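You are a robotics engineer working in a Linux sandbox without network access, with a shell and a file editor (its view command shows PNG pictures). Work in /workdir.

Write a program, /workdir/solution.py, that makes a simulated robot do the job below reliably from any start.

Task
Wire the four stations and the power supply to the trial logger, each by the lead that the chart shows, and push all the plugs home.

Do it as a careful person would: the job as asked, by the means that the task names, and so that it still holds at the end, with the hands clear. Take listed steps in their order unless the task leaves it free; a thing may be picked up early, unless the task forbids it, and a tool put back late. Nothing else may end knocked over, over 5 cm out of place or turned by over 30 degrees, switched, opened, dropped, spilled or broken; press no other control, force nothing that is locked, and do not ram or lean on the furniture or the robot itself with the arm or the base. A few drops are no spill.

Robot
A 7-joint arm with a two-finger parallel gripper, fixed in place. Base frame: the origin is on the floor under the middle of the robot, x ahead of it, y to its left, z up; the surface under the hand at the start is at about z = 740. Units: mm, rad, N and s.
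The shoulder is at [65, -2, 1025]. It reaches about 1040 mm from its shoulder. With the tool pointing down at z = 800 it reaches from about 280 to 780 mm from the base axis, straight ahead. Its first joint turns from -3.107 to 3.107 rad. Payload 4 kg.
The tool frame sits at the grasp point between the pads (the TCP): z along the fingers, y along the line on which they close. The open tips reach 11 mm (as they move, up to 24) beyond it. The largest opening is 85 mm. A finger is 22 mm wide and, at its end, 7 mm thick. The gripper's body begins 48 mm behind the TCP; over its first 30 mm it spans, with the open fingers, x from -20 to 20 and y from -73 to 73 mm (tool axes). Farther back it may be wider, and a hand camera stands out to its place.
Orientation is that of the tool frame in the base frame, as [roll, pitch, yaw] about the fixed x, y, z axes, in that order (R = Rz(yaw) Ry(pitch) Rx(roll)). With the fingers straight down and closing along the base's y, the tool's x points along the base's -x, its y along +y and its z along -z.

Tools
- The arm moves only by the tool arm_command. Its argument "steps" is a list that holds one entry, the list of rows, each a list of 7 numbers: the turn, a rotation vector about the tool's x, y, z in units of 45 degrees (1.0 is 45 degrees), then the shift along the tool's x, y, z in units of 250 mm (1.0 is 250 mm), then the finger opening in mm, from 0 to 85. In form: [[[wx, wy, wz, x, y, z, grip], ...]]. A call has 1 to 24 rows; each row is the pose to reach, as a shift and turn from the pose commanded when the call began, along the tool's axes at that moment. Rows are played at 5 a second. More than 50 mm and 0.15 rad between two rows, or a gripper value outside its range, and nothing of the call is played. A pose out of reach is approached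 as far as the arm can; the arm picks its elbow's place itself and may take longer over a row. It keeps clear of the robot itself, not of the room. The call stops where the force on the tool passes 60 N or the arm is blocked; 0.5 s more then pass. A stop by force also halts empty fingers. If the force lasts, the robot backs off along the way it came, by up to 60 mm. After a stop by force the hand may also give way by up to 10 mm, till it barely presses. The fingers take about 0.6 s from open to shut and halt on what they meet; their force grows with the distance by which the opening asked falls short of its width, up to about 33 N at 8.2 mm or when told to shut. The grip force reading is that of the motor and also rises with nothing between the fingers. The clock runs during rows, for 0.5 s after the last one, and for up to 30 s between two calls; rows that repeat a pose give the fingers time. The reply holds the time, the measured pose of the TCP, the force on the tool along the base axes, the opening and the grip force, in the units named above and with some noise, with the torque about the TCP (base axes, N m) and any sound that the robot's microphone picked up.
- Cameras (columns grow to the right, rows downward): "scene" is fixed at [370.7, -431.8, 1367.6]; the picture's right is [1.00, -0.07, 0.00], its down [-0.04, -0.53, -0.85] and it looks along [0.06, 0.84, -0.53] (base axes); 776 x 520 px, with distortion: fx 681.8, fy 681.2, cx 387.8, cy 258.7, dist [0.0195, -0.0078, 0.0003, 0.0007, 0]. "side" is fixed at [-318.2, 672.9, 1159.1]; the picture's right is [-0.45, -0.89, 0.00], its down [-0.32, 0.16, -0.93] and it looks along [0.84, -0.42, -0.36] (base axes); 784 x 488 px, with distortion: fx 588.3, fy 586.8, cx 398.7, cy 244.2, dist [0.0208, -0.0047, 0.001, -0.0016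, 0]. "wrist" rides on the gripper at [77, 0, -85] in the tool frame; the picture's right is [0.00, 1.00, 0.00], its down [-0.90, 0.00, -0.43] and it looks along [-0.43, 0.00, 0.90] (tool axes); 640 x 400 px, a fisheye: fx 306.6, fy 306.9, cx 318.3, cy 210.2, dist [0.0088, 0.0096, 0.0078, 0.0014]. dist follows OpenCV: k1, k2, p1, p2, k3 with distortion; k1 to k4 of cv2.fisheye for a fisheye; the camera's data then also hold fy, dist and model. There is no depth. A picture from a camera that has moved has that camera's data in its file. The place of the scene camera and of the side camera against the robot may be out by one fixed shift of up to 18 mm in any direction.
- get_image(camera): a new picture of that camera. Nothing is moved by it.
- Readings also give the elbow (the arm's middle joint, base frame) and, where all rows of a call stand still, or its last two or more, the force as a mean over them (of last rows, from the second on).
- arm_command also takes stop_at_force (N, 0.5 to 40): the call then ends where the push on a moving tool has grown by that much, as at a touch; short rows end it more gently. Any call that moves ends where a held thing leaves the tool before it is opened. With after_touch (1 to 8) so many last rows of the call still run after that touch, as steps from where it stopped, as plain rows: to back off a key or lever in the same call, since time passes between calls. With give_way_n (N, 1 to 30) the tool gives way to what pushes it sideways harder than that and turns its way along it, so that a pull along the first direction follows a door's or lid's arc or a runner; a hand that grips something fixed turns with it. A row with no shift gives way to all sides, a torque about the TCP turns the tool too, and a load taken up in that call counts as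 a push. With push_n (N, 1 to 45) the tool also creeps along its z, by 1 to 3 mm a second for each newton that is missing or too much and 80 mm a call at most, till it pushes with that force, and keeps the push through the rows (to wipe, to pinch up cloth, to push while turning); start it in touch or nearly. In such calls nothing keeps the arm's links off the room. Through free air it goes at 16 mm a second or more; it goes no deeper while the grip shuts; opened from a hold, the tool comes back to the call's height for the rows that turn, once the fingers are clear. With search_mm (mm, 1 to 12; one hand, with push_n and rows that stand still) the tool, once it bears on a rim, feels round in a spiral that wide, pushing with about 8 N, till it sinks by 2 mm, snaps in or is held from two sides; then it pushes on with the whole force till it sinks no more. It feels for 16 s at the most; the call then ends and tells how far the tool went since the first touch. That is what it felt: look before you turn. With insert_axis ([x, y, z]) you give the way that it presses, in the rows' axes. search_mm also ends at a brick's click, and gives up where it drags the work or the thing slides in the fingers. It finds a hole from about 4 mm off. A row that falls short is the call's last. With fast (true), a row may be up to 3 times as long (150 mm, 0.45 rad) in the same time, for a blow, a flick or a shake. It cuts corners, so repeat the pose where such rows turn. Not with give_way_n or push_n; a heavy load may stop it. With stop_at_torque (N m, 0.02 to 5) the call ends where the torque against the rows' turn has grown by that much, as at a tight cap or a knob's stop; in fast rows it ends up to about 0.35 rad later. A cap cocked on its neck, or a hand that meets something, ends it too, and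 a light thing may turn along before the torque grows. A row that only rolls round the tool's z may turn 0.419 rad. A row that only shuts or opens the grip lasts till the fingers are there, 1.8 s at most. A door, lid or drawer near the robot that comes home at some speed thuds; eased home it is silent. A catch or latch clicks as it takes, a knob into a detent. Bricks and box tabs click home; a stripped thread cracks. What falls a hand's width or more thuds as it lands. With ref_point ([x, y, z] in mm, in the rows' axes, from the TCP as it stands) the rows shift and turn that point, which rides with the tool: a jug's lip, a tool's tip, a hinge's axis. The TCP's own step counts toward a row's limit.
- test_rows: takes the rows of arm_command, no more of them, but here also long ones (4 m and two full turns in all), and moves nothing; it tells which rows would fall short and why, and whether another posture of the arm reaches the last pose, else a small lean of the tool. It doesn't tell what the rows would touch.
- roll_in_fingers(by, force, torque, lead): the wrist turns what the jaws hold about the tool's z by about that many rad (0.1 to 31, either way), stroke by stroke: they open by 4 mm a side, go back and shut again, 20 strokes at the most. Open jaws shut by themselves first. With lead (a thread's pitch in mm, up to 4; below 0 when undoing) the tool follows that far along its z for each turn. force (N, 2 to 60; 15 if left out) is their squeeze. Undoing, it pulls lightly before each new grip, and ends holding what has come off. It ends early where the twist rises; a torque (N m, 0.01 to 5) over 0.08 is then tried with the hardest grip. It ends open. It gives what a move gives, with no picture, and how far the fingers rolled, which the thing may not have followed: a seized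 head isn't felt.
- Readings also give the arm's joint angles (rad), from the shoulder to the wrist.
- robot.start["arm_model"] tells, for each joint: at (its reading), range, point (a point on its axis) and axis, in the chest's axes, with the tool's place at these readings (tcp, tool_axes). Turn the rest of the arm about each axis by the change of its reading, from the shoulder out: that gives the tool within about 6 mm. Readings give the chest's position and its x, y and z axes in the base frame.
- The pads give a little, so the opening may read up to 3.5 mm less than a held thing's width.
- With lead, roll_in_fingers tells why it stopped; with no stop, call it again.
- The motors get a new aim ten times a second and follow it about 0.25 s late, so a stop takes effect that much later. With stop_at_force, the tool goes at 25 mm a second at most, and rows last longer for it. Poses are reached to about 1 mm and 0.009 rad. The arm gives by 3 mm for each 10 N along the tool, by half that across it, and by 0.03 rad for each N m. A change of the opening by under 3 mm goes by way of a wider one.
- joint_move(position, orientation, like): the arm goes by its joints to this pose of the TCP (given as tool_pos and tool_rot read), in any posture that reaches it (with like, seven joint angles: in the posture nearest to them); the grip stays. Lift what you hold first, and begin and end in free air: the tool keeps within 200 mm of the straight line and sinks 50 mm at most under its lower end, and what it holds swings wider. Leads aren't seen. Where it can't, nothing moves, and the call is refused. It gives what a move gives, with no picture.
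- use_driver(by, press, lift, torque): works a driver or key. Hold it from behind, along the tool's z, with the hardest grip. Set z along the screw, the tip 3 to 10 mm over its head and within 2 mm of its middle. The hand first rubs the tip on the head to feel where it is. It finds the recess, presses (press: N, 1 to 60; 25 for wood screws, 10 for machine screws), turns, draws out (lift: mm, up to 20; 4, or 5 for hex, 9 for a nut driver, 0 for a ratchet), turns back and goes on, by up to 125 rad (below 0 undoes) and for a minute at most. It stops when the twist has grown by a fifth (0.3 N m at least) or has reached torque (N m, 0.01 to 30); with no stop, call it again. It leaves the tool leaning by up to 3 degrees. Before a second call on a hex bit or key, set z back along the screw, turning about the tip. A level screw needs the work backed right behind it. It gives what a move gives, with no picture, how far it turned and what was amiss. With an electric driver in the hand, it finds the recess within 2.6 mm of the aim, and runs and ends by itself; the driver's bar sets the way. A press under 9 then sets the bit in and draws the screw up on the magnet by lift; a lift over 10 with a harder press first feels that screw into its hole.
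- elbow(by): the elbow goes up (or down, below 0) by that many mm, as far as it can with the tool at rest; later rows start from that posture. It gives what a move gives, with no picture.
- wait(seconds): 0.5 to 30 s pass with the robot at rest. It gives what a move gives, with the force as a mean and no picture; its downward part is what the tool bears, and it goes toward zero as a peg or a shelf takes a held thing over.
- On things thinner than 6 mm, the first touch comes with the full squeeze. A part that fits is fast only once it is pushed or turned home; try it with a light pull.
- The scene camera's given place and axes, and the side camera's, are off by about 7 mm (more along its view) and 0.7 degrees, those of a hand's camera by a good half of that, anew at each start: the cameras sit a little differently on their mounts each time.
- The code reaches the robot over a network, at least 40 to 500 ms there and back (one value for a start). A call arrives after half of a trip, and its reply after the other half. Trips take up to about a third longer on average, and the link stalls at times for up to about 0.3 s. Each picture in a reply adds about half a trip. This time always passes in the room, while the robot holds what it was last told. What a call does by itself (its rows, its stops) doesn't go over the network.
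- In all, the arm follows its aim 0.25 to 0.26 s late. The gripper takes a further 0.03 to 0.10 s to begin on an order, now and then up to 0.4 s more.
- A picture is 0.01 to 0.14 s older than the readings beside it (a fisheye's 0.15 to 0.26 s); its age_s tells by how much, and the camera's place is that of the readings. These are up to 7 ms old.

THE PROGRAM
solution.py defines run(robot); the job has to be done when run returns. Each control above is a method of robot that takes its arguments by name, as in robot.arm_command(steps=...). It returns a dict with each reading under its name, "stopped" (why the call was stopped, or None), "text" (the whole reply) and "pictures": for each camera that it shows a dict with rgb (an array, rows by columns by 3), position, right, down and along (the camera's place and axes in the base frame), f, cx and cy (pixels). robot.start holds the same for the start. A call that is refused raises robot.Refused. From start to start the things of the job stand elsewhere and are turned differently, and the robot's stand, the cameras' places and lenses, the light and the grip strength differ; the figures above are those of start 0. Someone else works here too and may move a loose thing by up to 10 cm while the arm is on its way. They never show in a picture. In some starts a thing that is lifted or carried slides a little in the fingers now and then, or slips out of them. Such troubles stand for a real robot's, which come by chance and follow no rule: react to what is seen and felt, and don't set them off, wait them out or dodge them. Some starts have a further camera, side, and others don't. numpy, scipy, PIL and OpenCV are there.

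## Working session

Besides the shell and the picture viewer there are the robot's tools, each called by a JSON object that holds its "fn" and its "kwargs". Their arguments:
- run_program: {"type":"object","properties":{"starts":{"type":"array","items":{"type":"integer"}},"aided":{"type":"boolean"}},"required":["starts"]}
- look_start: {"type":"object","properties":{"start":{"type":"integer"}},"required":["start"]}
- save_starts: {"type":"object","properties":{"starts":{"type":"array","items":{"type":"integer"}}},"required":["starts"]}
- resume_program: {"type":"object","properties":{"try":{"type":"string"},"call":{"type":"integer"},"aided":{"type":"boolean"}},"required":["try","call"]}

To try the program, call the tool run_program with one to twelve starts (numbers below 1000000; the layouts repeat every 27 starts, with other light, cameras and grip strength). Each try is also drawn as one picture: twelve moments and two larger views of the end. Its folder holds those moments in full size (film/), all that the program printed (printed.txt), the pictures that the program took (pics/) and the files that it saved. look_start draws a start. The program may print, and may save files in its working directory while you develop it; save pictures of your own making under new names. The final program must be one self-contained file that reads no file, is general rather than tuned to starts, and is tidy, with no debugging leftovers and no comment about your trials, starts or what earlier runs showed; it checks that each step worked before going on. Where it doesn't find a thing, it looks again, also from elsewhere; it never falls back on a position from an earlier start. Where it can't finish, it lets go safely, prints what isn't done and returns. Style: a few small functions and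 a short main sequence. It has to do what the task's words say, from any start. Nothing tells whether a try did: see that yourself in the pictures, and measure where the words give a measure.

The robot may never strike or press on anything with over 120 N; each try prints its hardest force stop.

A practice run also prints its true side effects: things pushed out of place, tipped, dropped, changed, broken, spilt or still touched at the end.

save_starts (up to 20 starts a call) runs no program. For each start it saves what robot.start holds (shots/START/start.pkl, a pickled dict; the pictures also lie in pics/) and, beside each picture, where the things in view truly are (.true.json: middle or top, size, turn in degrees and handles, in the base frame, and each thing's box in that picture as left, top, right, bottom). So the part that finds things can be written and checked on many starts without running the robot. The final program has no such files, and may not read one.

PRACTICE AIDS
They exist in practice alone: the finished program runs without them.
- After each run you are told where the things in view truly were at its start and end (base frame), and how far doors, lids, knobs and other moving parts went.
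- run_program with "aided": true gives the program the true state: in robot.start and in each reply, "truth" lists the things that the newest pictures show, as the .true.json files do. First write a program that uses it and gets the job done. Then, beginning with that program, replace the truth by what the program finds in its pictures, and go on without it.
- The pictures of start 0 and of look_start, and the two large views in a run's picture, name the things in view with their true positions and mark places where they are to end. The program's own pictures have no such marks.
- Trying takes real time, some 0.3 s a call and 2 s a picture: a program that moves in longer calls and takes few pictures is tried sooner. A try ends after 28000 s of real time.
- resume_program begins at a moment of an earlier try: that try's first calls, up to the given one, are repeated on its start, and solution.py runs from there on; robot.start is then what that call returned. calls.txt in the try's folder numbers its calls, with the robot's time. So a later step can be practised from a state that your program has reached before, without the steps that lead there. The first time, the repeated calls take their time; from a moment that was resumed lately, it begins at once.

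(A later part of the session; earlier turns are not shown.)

```bash
cd /workdir && cat src/a_base.py src/b_survey.py src/c_vision.py
```

```text
"""Wire the four stations and the power supply to the trial logger.

The hand camera finds the logger, is calibrated on its sockets and then finds the stations.
Each plug is located in two pictures, picked up, carried to its socket and felt home.
Lengths are in mm and angles in degrees. Once the logger is found, places are in the bench
frame: x along the logger's face to the right, y into that face, z up from the table.
"""
import contextlib
import functools
import itertools
import time
from collections import namedtuple

import cv2
import numpy as np
from scipy.interpolate import interp1d
from scipy.ndimage import map_coordinates
from scipy.optimize import least_squares, minimize
from scipy.spatial.transform import Rotation

Kind = namedtuple("Kind", "width height pin round")
Plug = namedtuple("Plug", "colour pos heading score")
Socket = namedtuple("Socket", "name colour pos")
# offset: the plug in the tool frame; turn: 180 if the hand faces the other way; limp: on the cable;
# draw: how far the plug must be drawn back to come out from under wired leads
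Grip = namedtuple("Grip", "pos angles width offset cost turn limp draw", defaults=(0, 0, False, 0))

JACK, USB, BARREL = Kind(14, 14, 30, True), Kind(17, 12, 9, False), Kind(14, 14, 10, True)
# The chart's columns from left to right: lead, its plugs, station, logger socket.
CHART = [("red", JACK, "TOUCH", "CH 1"), ("yellow", JACK, "ROTARY", "CH 2"),
         ("green", JACK, "FORCE", "CH 3"), ("blue", USB, "READER", "DATA"),
         ("white", BARREL, "POWER", "DC IN")]
KINDS = {colour: kind for colour, kind, _, _ in CHART}
HUES = {"red": 0, "yellow": 50, "green": 128, "blue": 219}
ORDER = ["white", "blue", "green", "red", "yellow"]     # keeps wired cables off the loose plugs
BODY, CABLE = 30, 4                 # a plug body's length and a cable's thickness
TAIL = 25                           # the cable begins this far behind a plug's middle
LEAD, SLACK = 600, 430              # a lead's length, and the span that leaves it slack
PUSH = 20                           # N, twice what a socket's detent needs
TUG = 5                             # N, too little to pull a plug out of its socket
SOCKET_Z, SOCKET_PITCH = 40, 40
LOGGER, FLANGE = (215, 78, 69), (176, 98, 2)    # width, depth, height of the logger and its foot
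STATION = [(34, 0, 70), (28, 8, 112), (12, 24, 152)]    # tiers: half width, set back, height
CHART_FOOT = 220                    # the chart leans back from about here
MAP_CORNER, MAP_SIZE = np.array([-580, -260]), (1160, 600)

TIP = 23.8                          # the nearly shut fingers end this far beyond the TCP
# A finger and its links along the tool's z: z, thickness, half width.
FINGER = np.array([(-85, 52, 14), (-72, 52, 14), (-50, 44, 14), (-32, 37, 14), (-20, 28, 14),
                   (-8, 16, 13), (14, 14, 12), (18, 12, 12), (19.5, 7, 11), (TIP, 7, 11)])
HAND_BLOCKS = [((-20, -20, -30), (20, 20, -15)), ((-20, -30, -100), (20, 30, -45)),
               ((30, -13, -119), (99, 13, -84)), ((-53, -15, -122), (-32, 15, -85)),
               ((-40, -40, -125), (40, 40, -100)), ((-48, -48, -165), (80, 48, -140))]
CAMERA = np.array([77, 0, -85])     # the hand camera in the tool frame
PLAY = 7                            # how much wider than a thing the fingers open for it
GRIP_COSTS = [1 / 40, 1 / 30, 1 / 15, 1 / 10]   # of tilt, roll, lift and side step
UPPER_ARM, FOREARM, HAND = 421, 314, 310
REACH = 724                         # shoulder to wrist, with the elbow still a little bent
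OVER_CABLES = 105                   # TCP height at which the fingers pass over every cable
HUB = np.array([0, -100, 270])      # free air in front of the logger
HIDDEN = 0.5                        # the score of a plug known only by its cable
SURE = 0.55                         # a plug that matches better than this is seen whole
ROUNDS = 45                         # the most plugs that are taken up before giving in
INWARD = 90                         # heading of a plug that points into a socket
X, Y, Z = np.eye(3)


class Trouble(Exception):
    """A step did not work."""


# ---------------------------------------------------------------- geometry

def wrap(angle):
    return (angle + 180) % 360 - 180


def turned(heading, pitch=0, roll=0):
    """Axes of a thing whose x points along the heading, raised by pitch."""
    return Rotation.from_euler("ZXY", [heading, -roll, -pitch], degrees=True).as_matrix()


def way(heading):
    angle = np.radians(heading)
    return np.stack([np.cos(angle), np.sin(angle), 0 * angle], -1)


def hand_axes(angles):
    """Tool axes for (heading, tilt, roll): the camera trails, the fingers lean forward by tilt."""
    return turned(*angles) * [-1, 1, -1]


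def corners(low, high):
    return np.array(list(itertools.product(*zip(low, high))), float)


def grid(low, high, spacing):
    """Points that fill a box, at most spacing apart."""
    lines = [np.linspace(a, b, int(np.ceil((b - a) / spacing)) + 1) for a, b in zip(low, high)]
    return np.array(list(itertools.product(*lines)))


# ---------------------------------------------------------------- camera

class Shot:
    """A picture of the hand camera, placed in the working frame."""

    def __init__(self, data, origin, frame):
        self.data, self.rgb = data, data["rgb"]
        self.given_pos = (np.asarray(data["position"]) - origin) @ frame
        self.given_axes = np.array([data["right"], data["down"], data["along"]]) @ frame
        self.remount(np.zeros(6))

    def remount(self, mount):
        """Correct the camera's given place by a shift and a turn in its own axes."""
        self.pos = self.given_pos + mount[:3] @ self.given_axes
        self.axes = Rotation.from_rotvec(mount[3:], degrees=True).as_matrix().T @ self.given_axes
        return self

    def project(self, points):
        x, y, z = np.moveaxis((points - self.pos) @ self.axes.T, -1, 0)
        r, d = np.hypot(x, y) + 1e-9, self.data
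        theta = np.arctan2(r, z)
        scale = theta * np.polyval([*d["dist"][::-1], 1], theta ** 2) / r
        return np.stack([d["f"] * x * scale + d["cx"], d["fy"] * y * scale + d["cy"]], -1)

    def flatten(self, corner, across, down, size):
        """The picture as it falls on a plane, and the picture's pixel behind each of its own."""
        col, row = np.meshgrid(np.arange(size[0]), np.arange(size[1]))
        pixels = self.project(corner + col[..., None] * across + row[..., None] * down)
        pixels = pixels.astype(np.float32)
        return cv2.remap(self.rgb.astype(np.float32), pixels, None, cv2.INTER_LINEAR), pixels

    def cast(self, points, z):
        """Where points appear on the level plane at height z."""
        rays = points - self.pos
        return self.pos + rays * ((z - self.pos[2]) / np.minimum(rays[..., 2:], -1))


# ---------------------------------------------------------------- arm

class Arm:
    """Motion and readings in the working frame. The elbow is kept out to the right."""

    def __init__(self, robot):
        self.robot, self.reading = robot, robot.start
        self.origin, self.frame = 740 * Z, np.eye(3)
        self.base_shoulder = np.add(robot.start["chest position"], robot.start["arm_model"]["point"][1])
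        self.mount, self.grip, self.heard = np.zeros(6), 85.0, ""

    def reframe(self, origin, heading):
        """Move the working frame to origin, with its y along heading."""
        self.origin = self.origin + self.frame @ origin
        self.frame = self.frame @ turned(heading - INWARD)

    @property
    def base(self):
        return -self.origin @ self.frame

    @property
    def pos(self):
        return (np.array(self.reading["tool_pos"]) - self.origin) @ self.frame

    @property
    def axes(self):
        return self.frame.T @ Rotation.from_euler("xyz", self.reading["tool_rot"]).as_matrix()

    @property
    def angles(self):
        heading, roll, tilt = Rotation.from_matrix(self.axes * [-1, 1, -1]).as_euler("ZXY", degrees=True)
        return np.array([heading, -tilt, -roll])

    @property
    def force(self):
        return np.array(self.reading["ft_force"]) @ self.frame

    @property
    def gap(self):
        return self.reading["finger_gap"]

    @property
    def flipped(self):
        return self.reading["joint angles"][5] < 0

    def span(self, pos, angles):
        """From the shoulder to the wrist at this tool pose, along the base's axes."""
        return self.origin + self.frame @ (pos - HAND * hand_axes(angles)[:, 2]) - self.base_shoulder

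    def posture(self, pos, angles, flipped):
        """Joint angles, roughly, for this tool pose with the elbow level."""
        axes, span = self.frame @ hand_axes(angles), self.span(pos, angles)
        span *= min(1, REACH / np.linalg.norm(span))
        length = np.linalg.norm(span)
        along = (length ** 2 + UPPER_ARM ** 2 - FOREARM ** 2) / (2 * length)
        right = np.cross(span, Z) / np.hypot(*span[:2])
        upper = span * along / length + right * np.sqrt(UPPER_ARM ** 2 - along ** 2)
        fore = (span - upper) / FOREARM
        x, y, z = fore @ axes
        side = -1 if flipped else 1
        return np.array([np.arctan2(upper[1], upper[0]), 1.5, -1.6, np.arccos(fore @ upper / UPPER_ARM),
                         1.6 * side, np.arccos(z) * side, np.arctan2(y * side, x * side)])

    def sweeps(self, pos, angles):
        """Whether the straight way to this pose stays within reach."""
        turn = self.unwound(pos, angles) - self.angles
        spans = [self.span(self.pos + share * (pos - self.pos), self.angles + share * turn)
                 for share in np.linspace(0, 1, 12)]
        return np.linalg.norm(spans, axis=1).max() < REACH + 3

    def reaches(self, pos, angles, flipped):
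        """Whether the arm gets to this pose, and to above it."""
        above = np.r_[pos[:2], max(pos[2], OVER_CABLES + 20)]
        if not 300 < np.linalg.norm(self.span(above, angles)) < REACH:
            return False
        joints = self.posture(pos, angles, flipped)
        return abs(joints[5]) < 2.0 and abs(joints[6]) < 2.9

    def twists(self, start, end, flipped):
        """Whether the last joint has to go the long way round from one pose to the other."""
        needed = np.degrees(self.posture(*end, flipped)[6] - self.posture(*start, flipped)[6])
        return abs(needed - wrap(end[1][0] - start[1][0])) > 180

    def repose(self, pos, angles, flipped):
        """Go by the joints to about this pose in free air, with the wrist the given way round."""
        for attempt in range(12):
            place = pos + attempt % 4 * 12 * Z
            aim = np.add(angles, ((0, 12, -12)[attempt % 3], 0, 0))
            with contextlib.suppress(self.robot.Refused):
                self.reading = self.robot.joint_move(
                    position=(self.origin + self.frame @ place).tolist(),
                    orientation=Rotation.from_matrix(self.frame @ hand_axes(aim)).as_euler("xyz").tolist(),
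                    like=self.posture(place, aim, flipped).tolist())
                return
            if attempt % 4 == 3:    # set out from somewhere else
                self.move((self.pos + pos) / 2 + 20 * Z)
        raise Trouble("the arm found no way to turn its wrist over")

    def play(self, poses, **options):
        """One call through these (place, axes); True unless it was stopped."""
        pos, axes = self.pos, self.axes
        rows = [[*Rotation.from_matrix(axes.T @ a).as_rotvec(degrees=True) / 45,
                 *(p - pos) @ axes / 250, self.grip] for p, a in poses]
        self.reading = self.robot.arm_command(steps=[np.array(rows).tolist()], **options)
        self.heard += str(self.reading.get("heard", ""))
        return not self.reading["stopped"]

    def unwound(self, pos, angles):
        """The angles, with the heading reached by the turn that the last joint has room for."""
        turn = wrap(angles[0] - self.angles[0])
        needed = np.degrees(self.posture(pos, angles, self.flipped)[6] - self.reading["joint angles"][6])
        turn += 360 * round((needed - turn) / 360)
        return np.array([self.angles[0] + turn, *angles[1:]])

    def move(self, pos, angles=None, step=40, **options):
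        """Go in a straight line, step mm a row at most; True if it got there."""
        pos0, angles0 = self.pos, self.angles
        turn = np.zeros(3) if angles is None else self.unwound(pos, angles) - angles0
        count = int(max(np.linalg.norm(pos - pos0) / step, np.linalg.norm(turn) / 7.5)) + 1
        for shares in np.array_split(np.arange(1, count + 1) / count, count // 22 + 1):
            poses = [(pos0 + s * (pos - pos0), hand_axes(angles0 + s * turn)) for s in shares]
            if not self.play(poses, **options) or np.linalg.norm(self.pos - poses[-1][0]) > 14:
                return False
        return True

    def settle(self, pos, angles):
        """Take out what a longer move has left of its error."""
        for _ in range(2):
            if np.linalg.norm(self.pos - pos) > 0.8 or np.abs(wrap(self.angles - angles)).max() > 0.4:
                self.move(pos, angles)

    def set_grip(self, opening):
        self.grip = float(opening)
        self.play([(self.pos, self.axes)] * 3)

    def shoot(self):
        time.sleep(0.7)     # the picture is older than the readings, so the arm must have settled
        picture = self.robot.get_image(camera="wrist")["pictures"]["wrist"]
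        return Shot(picture, self.origin, self.frame).remount(self.mount)


# ---------------------------------------------------------------- logger, stations and sockets

def spot_logger(shot, base):
    """(score, middle of the front's foot, inward heading) of the best logger-sized blue patch."""
    corner, step = np.r_[shot.pos[:2] - 600, LOGGER[2]], 4
    flat, _ = shot.flatten(corner, step * X, step * Y, (300, 300))
    blueness = np.log((flat[..., 2] + 4) / (flat[..., 0] + 4))
    blue = np.float32(blueness - np.median(blueness[flat.max(2) > 0]) > 0.35)
    offsets = np.dstack(np.meshgrid(*[np.arange(-36, 37) * step] * 2))
    found = []
    for heading in range(-90, 90, 3):
        depth, width = np.moveaxis(np.abs(offsets @ turned(heading)[:2, :2]), -1, 0)
        beyond = np.maximum(depth - LOGGER[1] / 2, width - LOGGER[0] / 2)
        top, rim = beyond < 0, (beyond >= 0) & (beyond < 18)
        _, score, _, at = cv2.minMaxLoc(cv2.filter2D(blue, -1, top / top.sum() - rim / rim.sum()))
        middle = np.r_[corner[:2] + step * np.array(at), 0]
        heading += 180 * (turned(heading)[:, 0] @ (middle - base) < 0)
        found.append((score, middle - turned(heading)[:, 0] * LOGGER[1] / 2, heading))
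    return max(found, key=lambda f: f[0])


def find_logger(arm):
    """Put the working frame roughly at the logger, looking round for it if need be."""
    found = [spot_logger(Shot(arm.robot.start["pictures"]["wrist"], arm.origin, arm.frame), arm.base)]
    for azimuth in (35, 10, 60, -15):
        if max(f[0] for f in found) > 0.72:
            break
        arm.repose(turned(azimuth) @ [440, 0, 330], (azimuth, 10, 0), True)
        found.append(spot_logger(arm.shoot(), arm.base))
    score, origin, heading = max(found, key=lambda f: f[0])
    if score < 0.55:
        raise Trouble("the logger was not found")
    arm.reframe(origin, heading)
    arm.repose(HUB, (INWARD, 25, 0), True)
    score, origin, heading = spot_logger(arm.shoot(), arm.base)
    if score > 0.65:
        arm.reframe(origin, heading)


def find_holes(shot, left, right, depth):
    """Socket openings on the upright plane y = depth as (place, is a slot), from left to right."""
    corner, step = np.array([left, depth, SOCKET_Z + 30]), 0.5
    flat, _ = shot.flatten(corner, step * X, -step * Z, (int((right - left) / step), 120))
    grey = cv2.GaussianBlur(flat.mean(2), (0, 0), 1)
    ring = cv2.ellipse(np.zeros((31, 47), np.uint8), (23, 15), (22, 14), 0, 0, 360, 1)
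    panel, hole = cv2.erode(grey, ring), cv2.dilate(grey, np.ones((5, 5)))
    contrast = (panel - hole) / (panel + 20)
    holes = []
    while contrast.max() > 0.15:
        row, col = np.unravel_index(contrast.argmax(), contrast.shape)
        contrast[:, max(col - 40, 0):col + 40] = 0
        dark = np.uint8(grey < (panel[row, col] + hole[row, col]) / 2)
        _, labels, stats, centres = cv2.connectedComponentsWithStats(dark)
        (width, height, area), centre = stats[labels[row, col], 2:] * step, centres[labels[row, col]]
        if 4.5 < width < 18 and 4 < height < 11 and area * step > 0.6 * width * height:
            holes.append((corner + step * (centre[0] * X - centre[1] * Z), width > 11))
    return sorted(holes, key=lambda h: h[0][0])


def face(arm, place, angles, distance):
    """Take a picture with the fingers pointing at a place from this far off."""
    if not arm.move(place - hand_axes(angles) @ [10, 0, distance], angles):
        raise Trouble("the hand was stopped on its way")
    return arm.shoot()


def number_holes(holes):
    """{column of the chart: place} for the holes that stand in one row with the logger's slot."""
    first = [kind for _, kind, _, _ in CHART].index(USB)
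    rows = [{}]
    for anchor in (place for place, slot in holes if slot):
        rows.append({})
        for place, slot in holes:
            steps = (place - anchor) / SOCKET_PITCH
            column = first + round(steps[0])
            if 0 <= column < len(CHART) and slot == (column == first) \
                    and abs(steps[0] - round(steps[0])) < 0.2 and abs(steps[2]) < 0.15:
                rows[-1][column] = place
    return max(rows, key=len)


def calibrate(arm):
    """Fit the camera's mount and the logger's place to its sockets, seen from many sides."""
    row = np.outer(np.arange(-2, 3) * SOCKET_PITCH, X)
    seen = []
    views = [(0, 38, 0), (32, 22, 0), (10, 18, -25), (0, 3, 0), (-10, 18, 25), (-32, 22, 0),
             (20, 32, 12), (-20, 32, -12), (18, 10, 10), (-18, 10, -10)]
    for turn, tilt, roll in views:
        shot = face(arm, SOCKET_Z * Z, (INWARD + turn, tilt, roll), 95)
        holes = number_holes(find_holes(shot, -125, 125, 0))
        if len(holes) >= 3:
            seen.append((shot, list(holes), shot.project(np.array(list(holes.values())))))
        if len(seen) == 6:
            break
    if len(seen) < 4:
        raise Trouble("the logger's sockets were not found")

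    def misses(guess):
        sockets = row @ turned(guess[9]).T + guess[6:9] + SOCKET_Z * Z
        errors = [shot.remount(guess[:6]).project(sockets[columns]) - pixels
                  for shot, columns, pixels in seen]
        return np.r_[np.ravel(np.vstack(errors)), guess[:6] * [.03, .03, .02, .4, .4, .4]]

    fit = least_squares(misses, np.zeros(10), loss="soft_l1", f_scale=0.4)
    if np.median(np.abs(fit.fun)) > 0.8:
        raise Trouble("the views of the logger's sockets do not agree")
    arm.mount = fit.x[:6]
    arm.reframe(fit.x[6:9], INWARD + fit.x[9])
    return list(row + SOCKET_Z * Z)


def find_edge(arm):
    """How far in front of the logger the table ends: where the brightness steps down most."""
    arm.move(np.array([0, -110, 220]), (INWARD, 0, 0))
    flat, _ = arm.shoot().flatten(np.array([-200, -250, 0]), X, Y, (400, 130))
    profile = np.median(flat.mean(2), axis=1)
    return int(np.argmax(np.abs(profile[4:] - profile[:-4]))) + 2 - 250


def find_stations(arm):
    """The stations' sockets from left to right, looked for on both sides of the logger."""
    slots = [not kind.round for _, kind, _, _ in CHART]
    found = []
    for across in (300, -255, 380, 220, -190, -320):
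        place = np.array([across, LOGGER[1] * 0.8, SOCKET_Z])
        arm.move(np.r_[arm.pos[0], -60, 160])
        shot = face(arm, place, (INWARD, 35, 15 * (across > 0)), 115)
        for hole, slot in find_holes(shot, across - 140, across + 140, place[1]):
            socket = shot.cast(hole, SOCKET_Z)
            new = all(abs(socket[0] - other[0]) > 25 for other, _ in found)
            if new and abs(socket[0]) > LOGGER[0] / 2 + 25 and abs(hole[2] - SOCKET_Z) < 15:
                found.append((socket, slot))
        found.sort(key=lambda f: f[0][0])
        if [slot for _, slot in found] == slots:
            return [socket for socket, _ in found]
    raise Trouble("the stations' sockets were not found")


# ---------------------------------------------------------------- leads

class View:
    """A picture flattened onto the level plane at height z and sorted into the leads' colours."""

    def __init__(self, shot, bench, z):
        self.shot, self.z = shot, z
        rgb, pixels = shot.flatten(np.r_[MAP_CORNER, z], X, Y, MAP_SIZE)
        across, down = np.moveaxis(np.abs(pixels - [320, 200]), -1, 0)
        fingers = (pixels[..., 1] > 250) & (np.abs(across - 170) < 95)
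        hidden = np.uint8((across > 305) | (down > 197) | fingers)
        seated = [np.add(s.pos, [(-10, -44, -9), (10, 0, 9)]) for s in bench.filled if z < SOCKET_Z]
        for (left, front, bottom), high in bench.boxes + seated:
            outline = shot.cast(corners((left, front, max(bottom, z)), high), z)[:, :2] - MAP_CORNER
            cv2.fillConvexPoly(hidden, cv2.convexHull(np.int32(outline.clip(-9999, 9999))), 1)
        self.seen = cv2.dilate(hidden, np.ones((5, 5))) == 0
        self.spots = np.moveaxis(np.indices(hidden.shape)[::-1], 0, -1) + MAP_CORNER
        self.near = self.seen & (np.linalg.norm(self.spots - shot.pos[:2], axis=2) < 1.2 * shot.pos[2])
        edge = shot.cast(np.array([0, bench.edge + 4, 0]), z)[1]
        on_table = self.seen & (self.spots[..., 1] > edge) & (self.spots[..., 1] < CHART_FOOT)
        rgb /= np.median(rgb[on_table & (np.linalg.norm(pixels - [320, 100], axis=2) < 170)], axis=0)
        hue, saturation, value = cv2.split(cv2.cvtColor(rgb, cv2.COLOR_RGB2HSV))
        grey, plain = rgb.mean(2), self.seen & (saturation < 0.2)
        level = np.ones_like(grey)      # the table's own brightness, place by place
        for low, high, size in ((0.55, 1.8, 71), (0.8, 1.12, 41), (0.85, 1.08, 31)):
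            table = np.float32(on_table & plain & (grey > low * level) & (grey < high * level))
            total, share = (cv2.blur(image, (size, size)) for image in (grey * table, table))
            level = (total + 0.02 * level) / (share + 0.02)
        self.masks = {"white": np.clip((grey / level - 1.06) / 0.1, 0, 1) * plain}
        for colour, own_hue in HUES.items():
            vivid = saturation * (self.seen & (value > 0.25 * level) & (np.abs(wrap(hue - own_hue)) < 24))
            peak = cv2.dilate(cv2.blur(vivid, (5, 5)), np.ones((13, 13))).clip(0.42, 0.75)
            self.masks[colour] = np.clip((vivid / peak - 0.48) / 0.22, 0, 1)

    def match(self, colour, x, y, heading):
        """How well a plug at this place covers its colour, and no more than that: 1 at best."""
        kind, axes = KINDS[colour], way(np.array([heading, heading + 90]))[:, :2]
        points, weights = outline_weights(kind)
        slant = np.abs(axes @ ([x, y] - self.shot.pos[:2])) / self.shot.pos[2]
        stretch = 1 + 0.7 * slant * kind.height / [BODY, kind.width]    # its sides show too
        return read(self.masks[colour], points * stretch @ axes + [x, y]) @ weights

    def fit(self, colour, pos):
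        """The best-matching plug near a place."""
        starts = [np.r_[pos[:2] + shift * way(heading)[:2], heading]
                  for heading in range(0, 360, 15) for shift in (-7, 0, 7)]
        start = max(starts, key=lambda s: self.match(colour, *s))
        fits = [minimize(lambda s: -self.match(colour, *s), s, method="Nelder-Mead", options={
            "initial_simplex": s + np.vstack([np.zeros(3), np.diag([3, 3, 8])]), "xatol": 0.1})
                for s in (start, start + [0, 0, 180])]
        best = min(fits, key=lambda f: f.fun)
        pos, heading = np.r_[best.x[:2], self.z], wrap(best.x[2])
        runs_on = read(self.masks[colour], pos + np.outer(np.arange(29, 45), way(heading))).mean()
        return Plug(colour, self.shot.cast(pos, KINDS[colour].height / 2), heading, -best.fun - 0.3 * runs_on)

    def plugs(self, colour):
        """Everything of this colour that looks like a plug."""
        blobs, found = cv2.GaussianBlur(self.masks[colour], (0, 0), 4) * self.near, []
        on_chart = self.spots[..., 1] > CHART_FOOT - 55 * (colour in ("white", "blue"))
        blobs[on_chart] = 0
        for _ in range(25):
            _, strength, _, at = cv2.minMaxLoc(blobs)
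            if strength < 0.58:
                break
            cv2.circle(blobs, at, 14, 0, -1)
            found.append(self.fit(colour, MAP_CORNER + at))
        return [plug for plug in found if plug.score > 0.42]

    def standing_out(self, socket):
        """How far the socket's plug is from home, by its rear end; infinite if none is seen."""
        patch = socket.pos + grid((-12, -70, 0), (12, -12, 0), 0.5)
        seen = np.pad(read(self.masks[socket.colour], patch).reshape(49, -1), ((20, 20), (0, 0)))
        widths = cv2.morphologyEx(seen, cv2.MORPH_CLOSE, np.ones((15, 1))).sum(0) / 2
        wide = np.convolve(widths > (KINDS[socket.colour].width + 9) / 2, np.ones(17), "valid") == 17
        slant = (socket.pos - BODY * Y - self.shot.pos) / (self.z - self.shot.pos[2])
        return 70 - np.argmax(wide) / 2 - BODY - 3 * abs(slant[1]) if wide.any() else np.inf


def read(image, points, order=1):
    """The values of a map of the table at these places."""
    col, row = np.moveaxis(points[..., :2] - MAP_CORNER, -1, 0)
    return map_coordinates(image, [row, col], order=order, mode="nearest")


@functools.cache
def outline_weights(kind):
    """Points in and round a plug seen from above, and what its colour counts at each."""
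    points = grid((-35.5, -11.5), (19.5, 11.5), 1)
    along, across = points[:, 0], np.abs(points[:, 1])
    beyond = np.maximum(np.abs(along) - BODY / 2, across - kind.width / 2)
    tail = (along < -BODY / 2) & (across < np.interp(along, [-26, -24, -15], [2, 3, 4.5]))
    inside = (beyond < 0) | tail
    around = ~inside & (beyond < 4.5)
    ends = around & (across < kind.width / 2)
    ahead = ends & (along > 0) & ((across > 3) | (kind is JACK))
    zones = [(1, inside), (-0.55, around & ~ends), (-0.3, ahead), (-0.3, ends & (along < 0))]
    weights = sum(weight * zone / zone.sum() for weight, zone in zones)
    return points[weights != 0], weights[weights != 0]


def trace(mask, plug):
    """Points 6 mm apart along the cable that leaves a plug."""
    heading, turns = plug.heading + 180, np.arange(-30, 31, 5)
    path = [np.r_[plug.pos[:2], CABLE / 2] + TAIL * way(heading)]
    while len(path) < 36:
        rays = way(heading + turns)[:, None] * np.arange(3, 22, 2)[:, None]
        support = read(mask, path[-1] + rays).mean(1) - 0.003 * np.abs(turns)
        if support.max() < 0.2:
            break
        heading += np.average(turns, weights=np.maximum(support - 0.8 * support.max(), 0))
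        path.append(path[-1] + 6 * way(heading))
        across = path[-1] + np.outer(np.arange(-3, 4), way(heading + 90))
        path[-1] = np.average(across, axis=0, weights=read(mask, across) + 0.1)


def distinct(plugs):
    """The best match of each group that lies on one spot, the best first."""
    kept = []
    for plug in sorted(plugs, key=lambda p: -p.score):
        if all(np.linalg.norm(plug.pos - other.pos) > 13 for other in kept):
            kept.append(plug)
    return kept
```

```bash
cd /workdir && cat src/d_bench.py
```

```text
# ---------------------------------------------------------------- what is known of the bench

class Bench:
    """The sockets, what sits in them, the loose plugs, and the height of all that on the table."""

    def __init__(self, logger_places, station_places, edge):
        self.edge = edge
        self.sockets = [Socket(name, colour, tuple(place))
                        for (colour, _, *names), *places in zip(CHART, station_places, logger_places)
                        for name, place in zip(names, places)]
        self.boxes = [[(-width / 2, 0, 0), (width / 2, depth, top)] for width, depth, top in (LOGGER, FLANGE)]
        for x, y, _ in station_places:
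            for half, front, top in STATION:
                self.boxes.append([(x - half, y + front, 0), (x + half, y + 76, top)])
        self.boxes += [[(-330, CHART_FOOT + 0.4 * z, 0), (330, 450, z + 20)] for z in range(0, 260, 20)]
        self.filled, self.loose, self.tried, self.gripped = set(), [], [], []
        self.cables = {colour: np.zeros(MAP_SIZE[::-1], np.float32) for colour in KINDS}
        self.map_heights()

    def free(self, colour=None):
        return [s for s in self.sockets if s not in self.filled and colour in (None, s.colour)]

    def tries(self, plug, within=20):
        """How often a plug of this lead has been tried here since one was last wired."""
        return sum(p.colour == plug.colour and np.linalg.norm(p.pos - plug.pos) < within
                   for p in self.tried)

    def note_cables(self, view, afresh=False):
        for colour, mask in view.masks.items():
            self.cables[colour] = np.where(view.near, mask, 0 if afresh else self.cables[colour])

    def map_heights(self, without=None):
        """Draw anew the maps of what is solid and of the cables, leaving out one loose plug."""
        masks = {colour: np.float32(mask > 0.7) for colour, mask in self.cables.items()}
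        self.heights = np.zeros(MAP_SIZE[::-1], np.float32)
        for plug in self.loose:
            kind, place = KINDS[plug.colour], (plug.pos, plug.heading)
            if plug is without or plug.score > SURE:
                stamp(masks[plug.colour], *place, -26, 19, kind.width / 2 + 3, 0)
                stamp(masks["white"], *place, 15, 19 + kind.pin, kind.width / 2, 0)
            if plug is not without:
                stamp(self.heights, *place, -24, BODY / 2 + kind.pin, 2, 10)
                stamp(self.heights, *place, -15, 15, kind.width / 2 - 2, kind.height)
        for socket in self.filled:
            stamp(self.heights, socket.pos, INWARD, -55, 0, 10, SOCKET_Z + 9)
        for (left, front, _), (right, back, top) in sorted(self.boxes, key=lambda box: box[1][2]):
            stamp(self.heights, (left + right) / 2 * X, INWARD, front - 2, back + 2,
                  (right - left) / 2 + 2, top + 3)
        self.clutter = cv2.GaussianBlur(np.max(list(masks.values()), axis=0), (0, 0), 1.5)

    def clear(self, points):
        return bool((points[..., 2] > read(self.heights, points, order=0)).all())

    def fits(self, pos, angles, opening):
        """Whether the hand has room at this pose."""
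        return self.clear(pos + hand_points(opening) @ hand_axes(angles).T)

    def crossed(self, colour, pos, heading, half_width):
        """Whether another lead than this one runs between fingers that stand at pos."""
        patch = pos + grid((-11, -half_width, 0), (11, half_width, 0), 1) @ turned(heading).T
        return any(np.mean(read(mask, patch) > 0.7) > 0.06
                   for other, mask in self.cables.items() if other != colour)

    def candidates(self, colour, seen):
        """The best of these plugs first; a lead's last plug is sought by its cable if none is any good."""
        seen = [plug for plug in seen if plug.colour == colour]
        lost = len(self.free(colour)) == 1 and all(plug.score < HIDDEN for plug in seen)
        return distinct(seen + (self.hidden(colour) if lost else []))

    def hidden(self, colour):
        """The plug that must lie there if its cable runs in under a seated plug and doesn't come out."""
        mask, poses = cv2.dilate(self.cables[colour], np.ones((3, 3))), []
        for socket in self.filled:
            if socket.colour == colour:
                stamp(mask, socket.pos, INWARD, -110, 0, 25, 0)
            else:
                x, y, _ = socket.pos
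                poses += itertools.product(x + np.r_[-21:22:3], y - np.r_[8:42:3], range(0, 360, 15))
        poses, lengths = np.reshape(poses, (-1, 3)), np.arange(-70, 80, 2.5)
        zones = [(1, lengths > TAIL), (0.15, np.abs(lengths) <= BODY / 2), (-0.6, lengths < -TAIL)]
        scores = read(mask, poses[:, None] - lengths[:, None] * way(poses[:, 2:]))
        scores = scores @ sum(weight * zone / zone.sum() for weight, zone in zones)
        if scores.max(initial=0) < 0.65:
            return []
        x, y, heading = poses[scores.argmax()]
        return [Plug(colour, np.array([x, y, KINDS[colour].height / 2]), wrap(heading), HIDDEN)]

    def overlaid(self, plug):
        """How far behind a plug's middle wired leads and their plugs lie across it or its cable."""
        kind, cable = KINDS[plug.colour], trace(self.cables[plug.colour], plug)
        known = np.r_[-50, TAIL + 6 * np.arange(len(cable))]
        lengths = np.arange(-BODY / 2 - kind.pin, known[-1], 1.5)
        spine = interp1d(known, np.vstack([plug.pos + 50 * way(plug.heading), cable]), axis=0)(lengths)
        beside_pin = np.outer(lengths < -BODY / 2, way(plug.heading + 90)) * (kind.width / 2 + 1)
        cover = [read(self.cables[colour], spine + side * beside_pin)
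                 for colour in {s.colour for s in self.filled} - {plug.colour} for side in (1, -1)]
        cover += [(np.abs(spine - s.pos + BODY * Y)[:, :2] < (13, BODY)).all(1) for s in self.filled]
        return lengths[np.max([0 * lengths, *cover], axis=0) > 0.7]

    def snag(self, pos, angles, opening):
        """The risk that the fingers come down on a cable, which may lie flat or hang in the air."""
        points = pos + hand_points(opening) @ hand_axes(angles).T
        weights = np.interp(points[:, 2], [3.5, 5, 40, 50], [1, 0.35, 0.15, 0])
        return (weights * read(self.clutter, points) ** 2).max()


def stamp(image, pos, heading, start, end, half_width, value):
    """Fill a strip that runs along a heading through pos, in a map of the table."""
    outline = corners((start, -half_width), (end, half_width))[[0, 1, 3, 2]]
    outline = outline @ turned(heading)[:2, :2].T + pos[:2] - MAP_CORNER
    cv2.fillConvexPoly(image, np.int32(outline.round()), float(value))


@functools.cache
def hand_points(opening):
    """Points all over the hand, in the tool frame."""
    parts = [grid(low, high, 11) for low, high in HAND_BLOCKS]
    for z in np.r_[TIP, 21, 18.5:-86:-5]:
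        thickness, half = (np.interp(z, FINGER[:, 0], FINGER[:, i]) for i in (1, 2))
        finger = grid((-half, opening / 2, z), (half, opening / 2 + thickness, z), 4 if z > 5 else 12)
        parts += [finger, finger * [1, -1, 1]]
    return np.vstack(parts)


# ---------------------------------------------------------------- planning

def wrists(arm):
    return arm.flipped, not arm.flipped


def grips(bench, point, heading, width, tilts, rolls=(0,), lifts=(0,)):
    """The grips with room for the hand on a thing that lies at point; the first choices cost least."""
    opening = width + PLAY
    tips = corners((-11, -opening / 2 - 7, TIP), (11, opening / 2 + 7, TIP))
    for tilt, roll in itertools.product(tilts, rolls):
        angles = np.array([heading, tilt, roll], float)
        axes = hand_axes(angles)
        for lift, side in itertools.product(lifts, (0, 2, -2)):
            depth = TIP + (0.8 + lift - point[2] - (tips @ axes[2]).min()) / axes[2, 2]
            pos = point + axes @ [0, side, depth - TIP]
            if depth > -1.3 and bench.fits(pos, angles, opening):
                cost = np.abs([tilt - tilts[0], roll, lift, side]) @ GRIP_COSTS
                cost += 4 * bench.snag(pos, angles, opening)
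                cost += 1.5 * sum(np.linalg.norm(pos - earlier) < 4.5 for earlier in bench.gripped)
                yield Grip(pos, angles, width, (point - pos) @ axes, cost)


def from_under(grip, plug, length, overlaid):
    """A grip this far behind the plug's middle, allowing for the wired leads that lie across."""
    ahead, caught = overlaid[overlaid < length], any((overlaid > length - 14) & (overlaid < length + 40))
    draw = ahead.max() + BODY / 2 + KINDS[plug.colour].pin + 8 if len(ahead) else 0
    return grip._replace(draw=draw, cost=grip.cost + draw / 200 + 2.5 * caught)


def body_grips(bench, plug, turn=0):
    """The grips on a plug's body where no other lead lies over it, the best first."""
    kind, overlaid, found = KINDS[plug.colour], bench.overlaid(plug), []
    tilts, rolls = (15, 8, 22, 29, 2), (0, 7, -7, 13, -13) + (19, -19) * kind.round
    for length in (2, 8, 13) if plug.score > SURE else ():
        point = plug.pos - length * way(plug.heading)
        if not bench.crossed(plug.colour, point, plug.heading, 3):
            for grip in grips(bench, point, plug.heading + turn, kind.width, tilts, rolls, (0, CABLE)):
                grip = grip._replace(offset=(plug.pos - grip.pos) @ hand_axes(grip.angles), turn=turn,
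                                     cost=grip.cost + (length - 2) / 16)
                found.append(from_under(grip, plug, length, overlaid))
    return sorted(found, key=lambda grip: grip.cost)


def cable_grips(bench, plug):
    """The grips on the cable behind a plug, which counts as lying straight ahead of them."""
    cable, overlaid = trace(bench.cables[plug.colour], plug), bench.overlaid(plug)
    for k in range(2, len(cable) - 1):
        (x, y, _), length = cable[k - 1] - cable[k + 1], TAIL + 6 * k
        heading = np.degrees(np.arctan2(y, x))
        straight = np.r_[cable[k][:2], plug.pos[2]] + length * way(heading)
        cost = abs(length - 43) / 60 + 2.5 * bench.crossed(plug.colour, cable[k], heading, 8)
        for turn, width in itertools.product((0, 180), (CABLE + 5, CABLE)):
            for grip in grips(bench, cable[k], heading + turn, width, (2, 10)):
                grip = grip._replace(offset=(straight - grip.pos) @ hand_axes(grip.angles), turn=turn,
                                     cost=grip.cost + cost + 0.5 * (width == CABLE), limp=True)
                yield from_under(grip, plug, length, overlaid)


def pin_grips(bench, plug):
    """The grips on a plug's pin, if that is a long one."""
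    pin, overlaid = plug.pos + (BODY + 3) * way(plug.heading), bench.overlaid(plug)
    for turn in (0, 180) if KINDS[plug.colour] is JACK and plug.score > SURE else ():
        for grip in grips(bench, pin, plug.heading + turn, 10, (8, 2, 15), (0, 7, -7, 13, -13)):
            offset = (plug.pos - grip.pos) @ hand_axes(grip.angles)
            grip = grip._replace(offset=offset, turn=turn, cost=grip.cost + 1)
            yield from_under(grip, plug, -BODY, overlaid)


def moving_grips(arm, bench, plug):
    """(grip, wrist) by which a plug can be moved elsewhere, the best first."""
    found = [*cable_grips(bench, plug), *pin_grips(bench, plug),
             *body_grips(bench, plug), *body_grips(bench, plug, 180)]
    return ((grip, flipped) for grip in sorted(found, key=lambda g: g.cost) for flipped in wrists(arm)
            if grip.pos[1] > bench.edge + 5 and arm.reaches(grip.pos, grip.angles, flipped))


def seat(socket, grip, angles):
    """Where the TCP is when the plug in this grip is home in the socket."""
    return socket.pos - (BODY / 2 + 0.8) * Y - hand_axes(angles) @ grip.offset


def seat_angles(arm, bench, grip, socket, flipped):
    """The hand's angles for pushing the plug in this grip home; None if none will do."""
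    for roll in (0, 10, 18, 25, 32, -10, -18) if KINDS[socket.colour].round else (0,):
        angles = (INWARD, grip.angles[1], roll)
        pos = seat(socket, grip, angles)
        if arm.reaches(pos, angles, flipped) and bench.fits(pos, angles, grip.width + PLAY):
            return None if arm.twists(grip[:2], (pos, angles), flipped) else angles
    return None


def plan_transfer(arm, bench, found, socket):
    """(grip, wrist, angles at the socket) for the first of these grips that will do; or None."""
    for grip, flipped in itertools.product(found, wrists(arm)):
        if arm.reaches(grip.pos, grip.angles, flipped):
            if angles := seat_angles(arm, bench, grip, socket, flipped):
                return grip, flipped, angles
    return None


def crowding(bench, plug, socket):
    """How much wiring this plug to this socket would get in the way of the other loose plugs."""
    others = [p for p in bench.loose if p is not plug]
    cost = 3 * sum(abs(p.pos[0] - socket.pos[0]) < 45 and -85 < p.pos[1] - socket.pos[1] < 0 for p in others)
    for twin in (p for p in others if p.colour == plug.colour):
        on_the_left = (plug.pos - twin.pos) @ way(plug.heading + 90) > 0
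        cost += 0.4 * (on_the_left != (socket == min(bench.free(plug.colour), key=lambda s: s.pos[0])))
        if twin.pos[1] < min(plug.pos[1], bench.edge + 70) and np.linalg.norm(socket.pos - plug.pos) > 250:
            cost += 6       # the long haul would sweep the other end off the table
    for wired in (s for s in bench.filled if s.colour == plug.colour):
        ends = np.array([wired.pos, socket.pos]) - 85 * Y
        sag = np.sqrt(max((LEAD / 2 - 75) ** 2 - np.sum((ends[0] - ends[1]) ** 2) / 4, 0))
        cable = np.linspace(ends, ends.mean(0) - sag * Y, 30).reshape(-1, 3)
        cost += 4 * sum(np.linalg.norm((cable - p.pos)[:, :2], axis=1).min() < 35 for p in others)
    return cost


def choose(arm, bench):
    """The loose plug and the socket to deal with next."""
    options = []
    for plug in bench.loose:
        bench.map_heights(without=plug)
        found, free = body_grips(bench, plug), bench.free(plug.colour)
        doubt = 20 * max(0.58 - plug.score, 0) + bench.tries(plug) + bench.tries(plug, np.inf)
        for socket in free:
            plan = plan_transfer(arm, bench, [grip for grip in found if grip.cost < 2], socket)
            if plan:
                cost = plan[0].cost
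            else:
                cost = 1.2 + min(next((g.cost for g, _ in moving_grips(arm, bench, plug)), 6), 6) / 2
            cost += crowding(bench, plug, socket) + doubt
            cost += 2 * ORDER.index(plug.colour) + 3 * len(free) - 0.2 * (socket.pos[1] > 0)
            options.append((cost, plug, socket))
    return min(options, key=lambda option: option[0])[1:]


def awkwardness(arm, bench, colour, pos, heading):
    """How badly a plug would lie here for being wired; infinite if it could not be."""
    angles = (heading, 15, 0)
    hand = pos - (TIP - 3) * hand_axes(angles)[:, 2]
    slack = all(np.linalg.norm(s.pos - pos) < SLACK for s in bench.filled if s.colour == colour)
    if not (slack and any(arm.reaches(hand, angles, flipped) for flipped in wrists(arm))
            and bench.fits(hand + CABLE * Z, angles, KINDS[colour].width + PLAY + 10)):
        return np.inf
    near = pos + grid((-30, -30, 0), (24, 30, 0), 3) @ turned(heading).T
    round_about = pos + grid((-60, -60, 0), (70, 60, 0), 5) @ turned(heading).T
    covered = np.maximum(read(bench.clutter, near), read(bench.heights, near, order=0) > 0)
    return (1000 * covered.mean() + 3 * max(bench.edge + 100 - pos[1], 0)
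            + 60 * np.minimum(read(bench.heights, round_about, order=0), 20).mean())


def plan_put_down(arm, bench, plug, grip, flipped):
    """The hand's pose for laying the held plug down on a free spot nearby; None if there is none."""
    heading = grip.angles[0] + grip.turn
    spots = grid((-380, bench.edge + 55, plug.pos[2]), (380, 10, plug.pos[2]), 20)
    options = sorted((np.linalg.norm(spot - plug.pos) + 1.5 * abs(turn)
                      + abs(wrap(heading + turn - INWARD)) / 2, turn, tuple(spot))
                     for turn in range(-90, 91, 30) for spot in spots)
    best = (np.inf, None)
    for cost, turn, spot in options:
        if cost > best[0]:
            break
        angles = (grip.angles[0] + turn, grip.angles[1], 0)
        pos = spot - hand_axes(angles) @ (grip.offset * [1, 0, 1])
        if pos[1] > bench.edge + 15 and np.linalg.norm(spot - plug.pos) > 30 \
                and arm.reaches(pos, angles, flipped) and not arm.twists(grip[:2], (pos, angles), flipped) \
                and bench.fits(pos + CABLE * Z, angles, grip.width + PLAY):
            cost += awkwardness(arm, bench, plug.colour, np.array(spot), heading + turn)
            best = min(best, (cost, (pos, angles)), key=lambda option: option[0])
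    return best[1]
```

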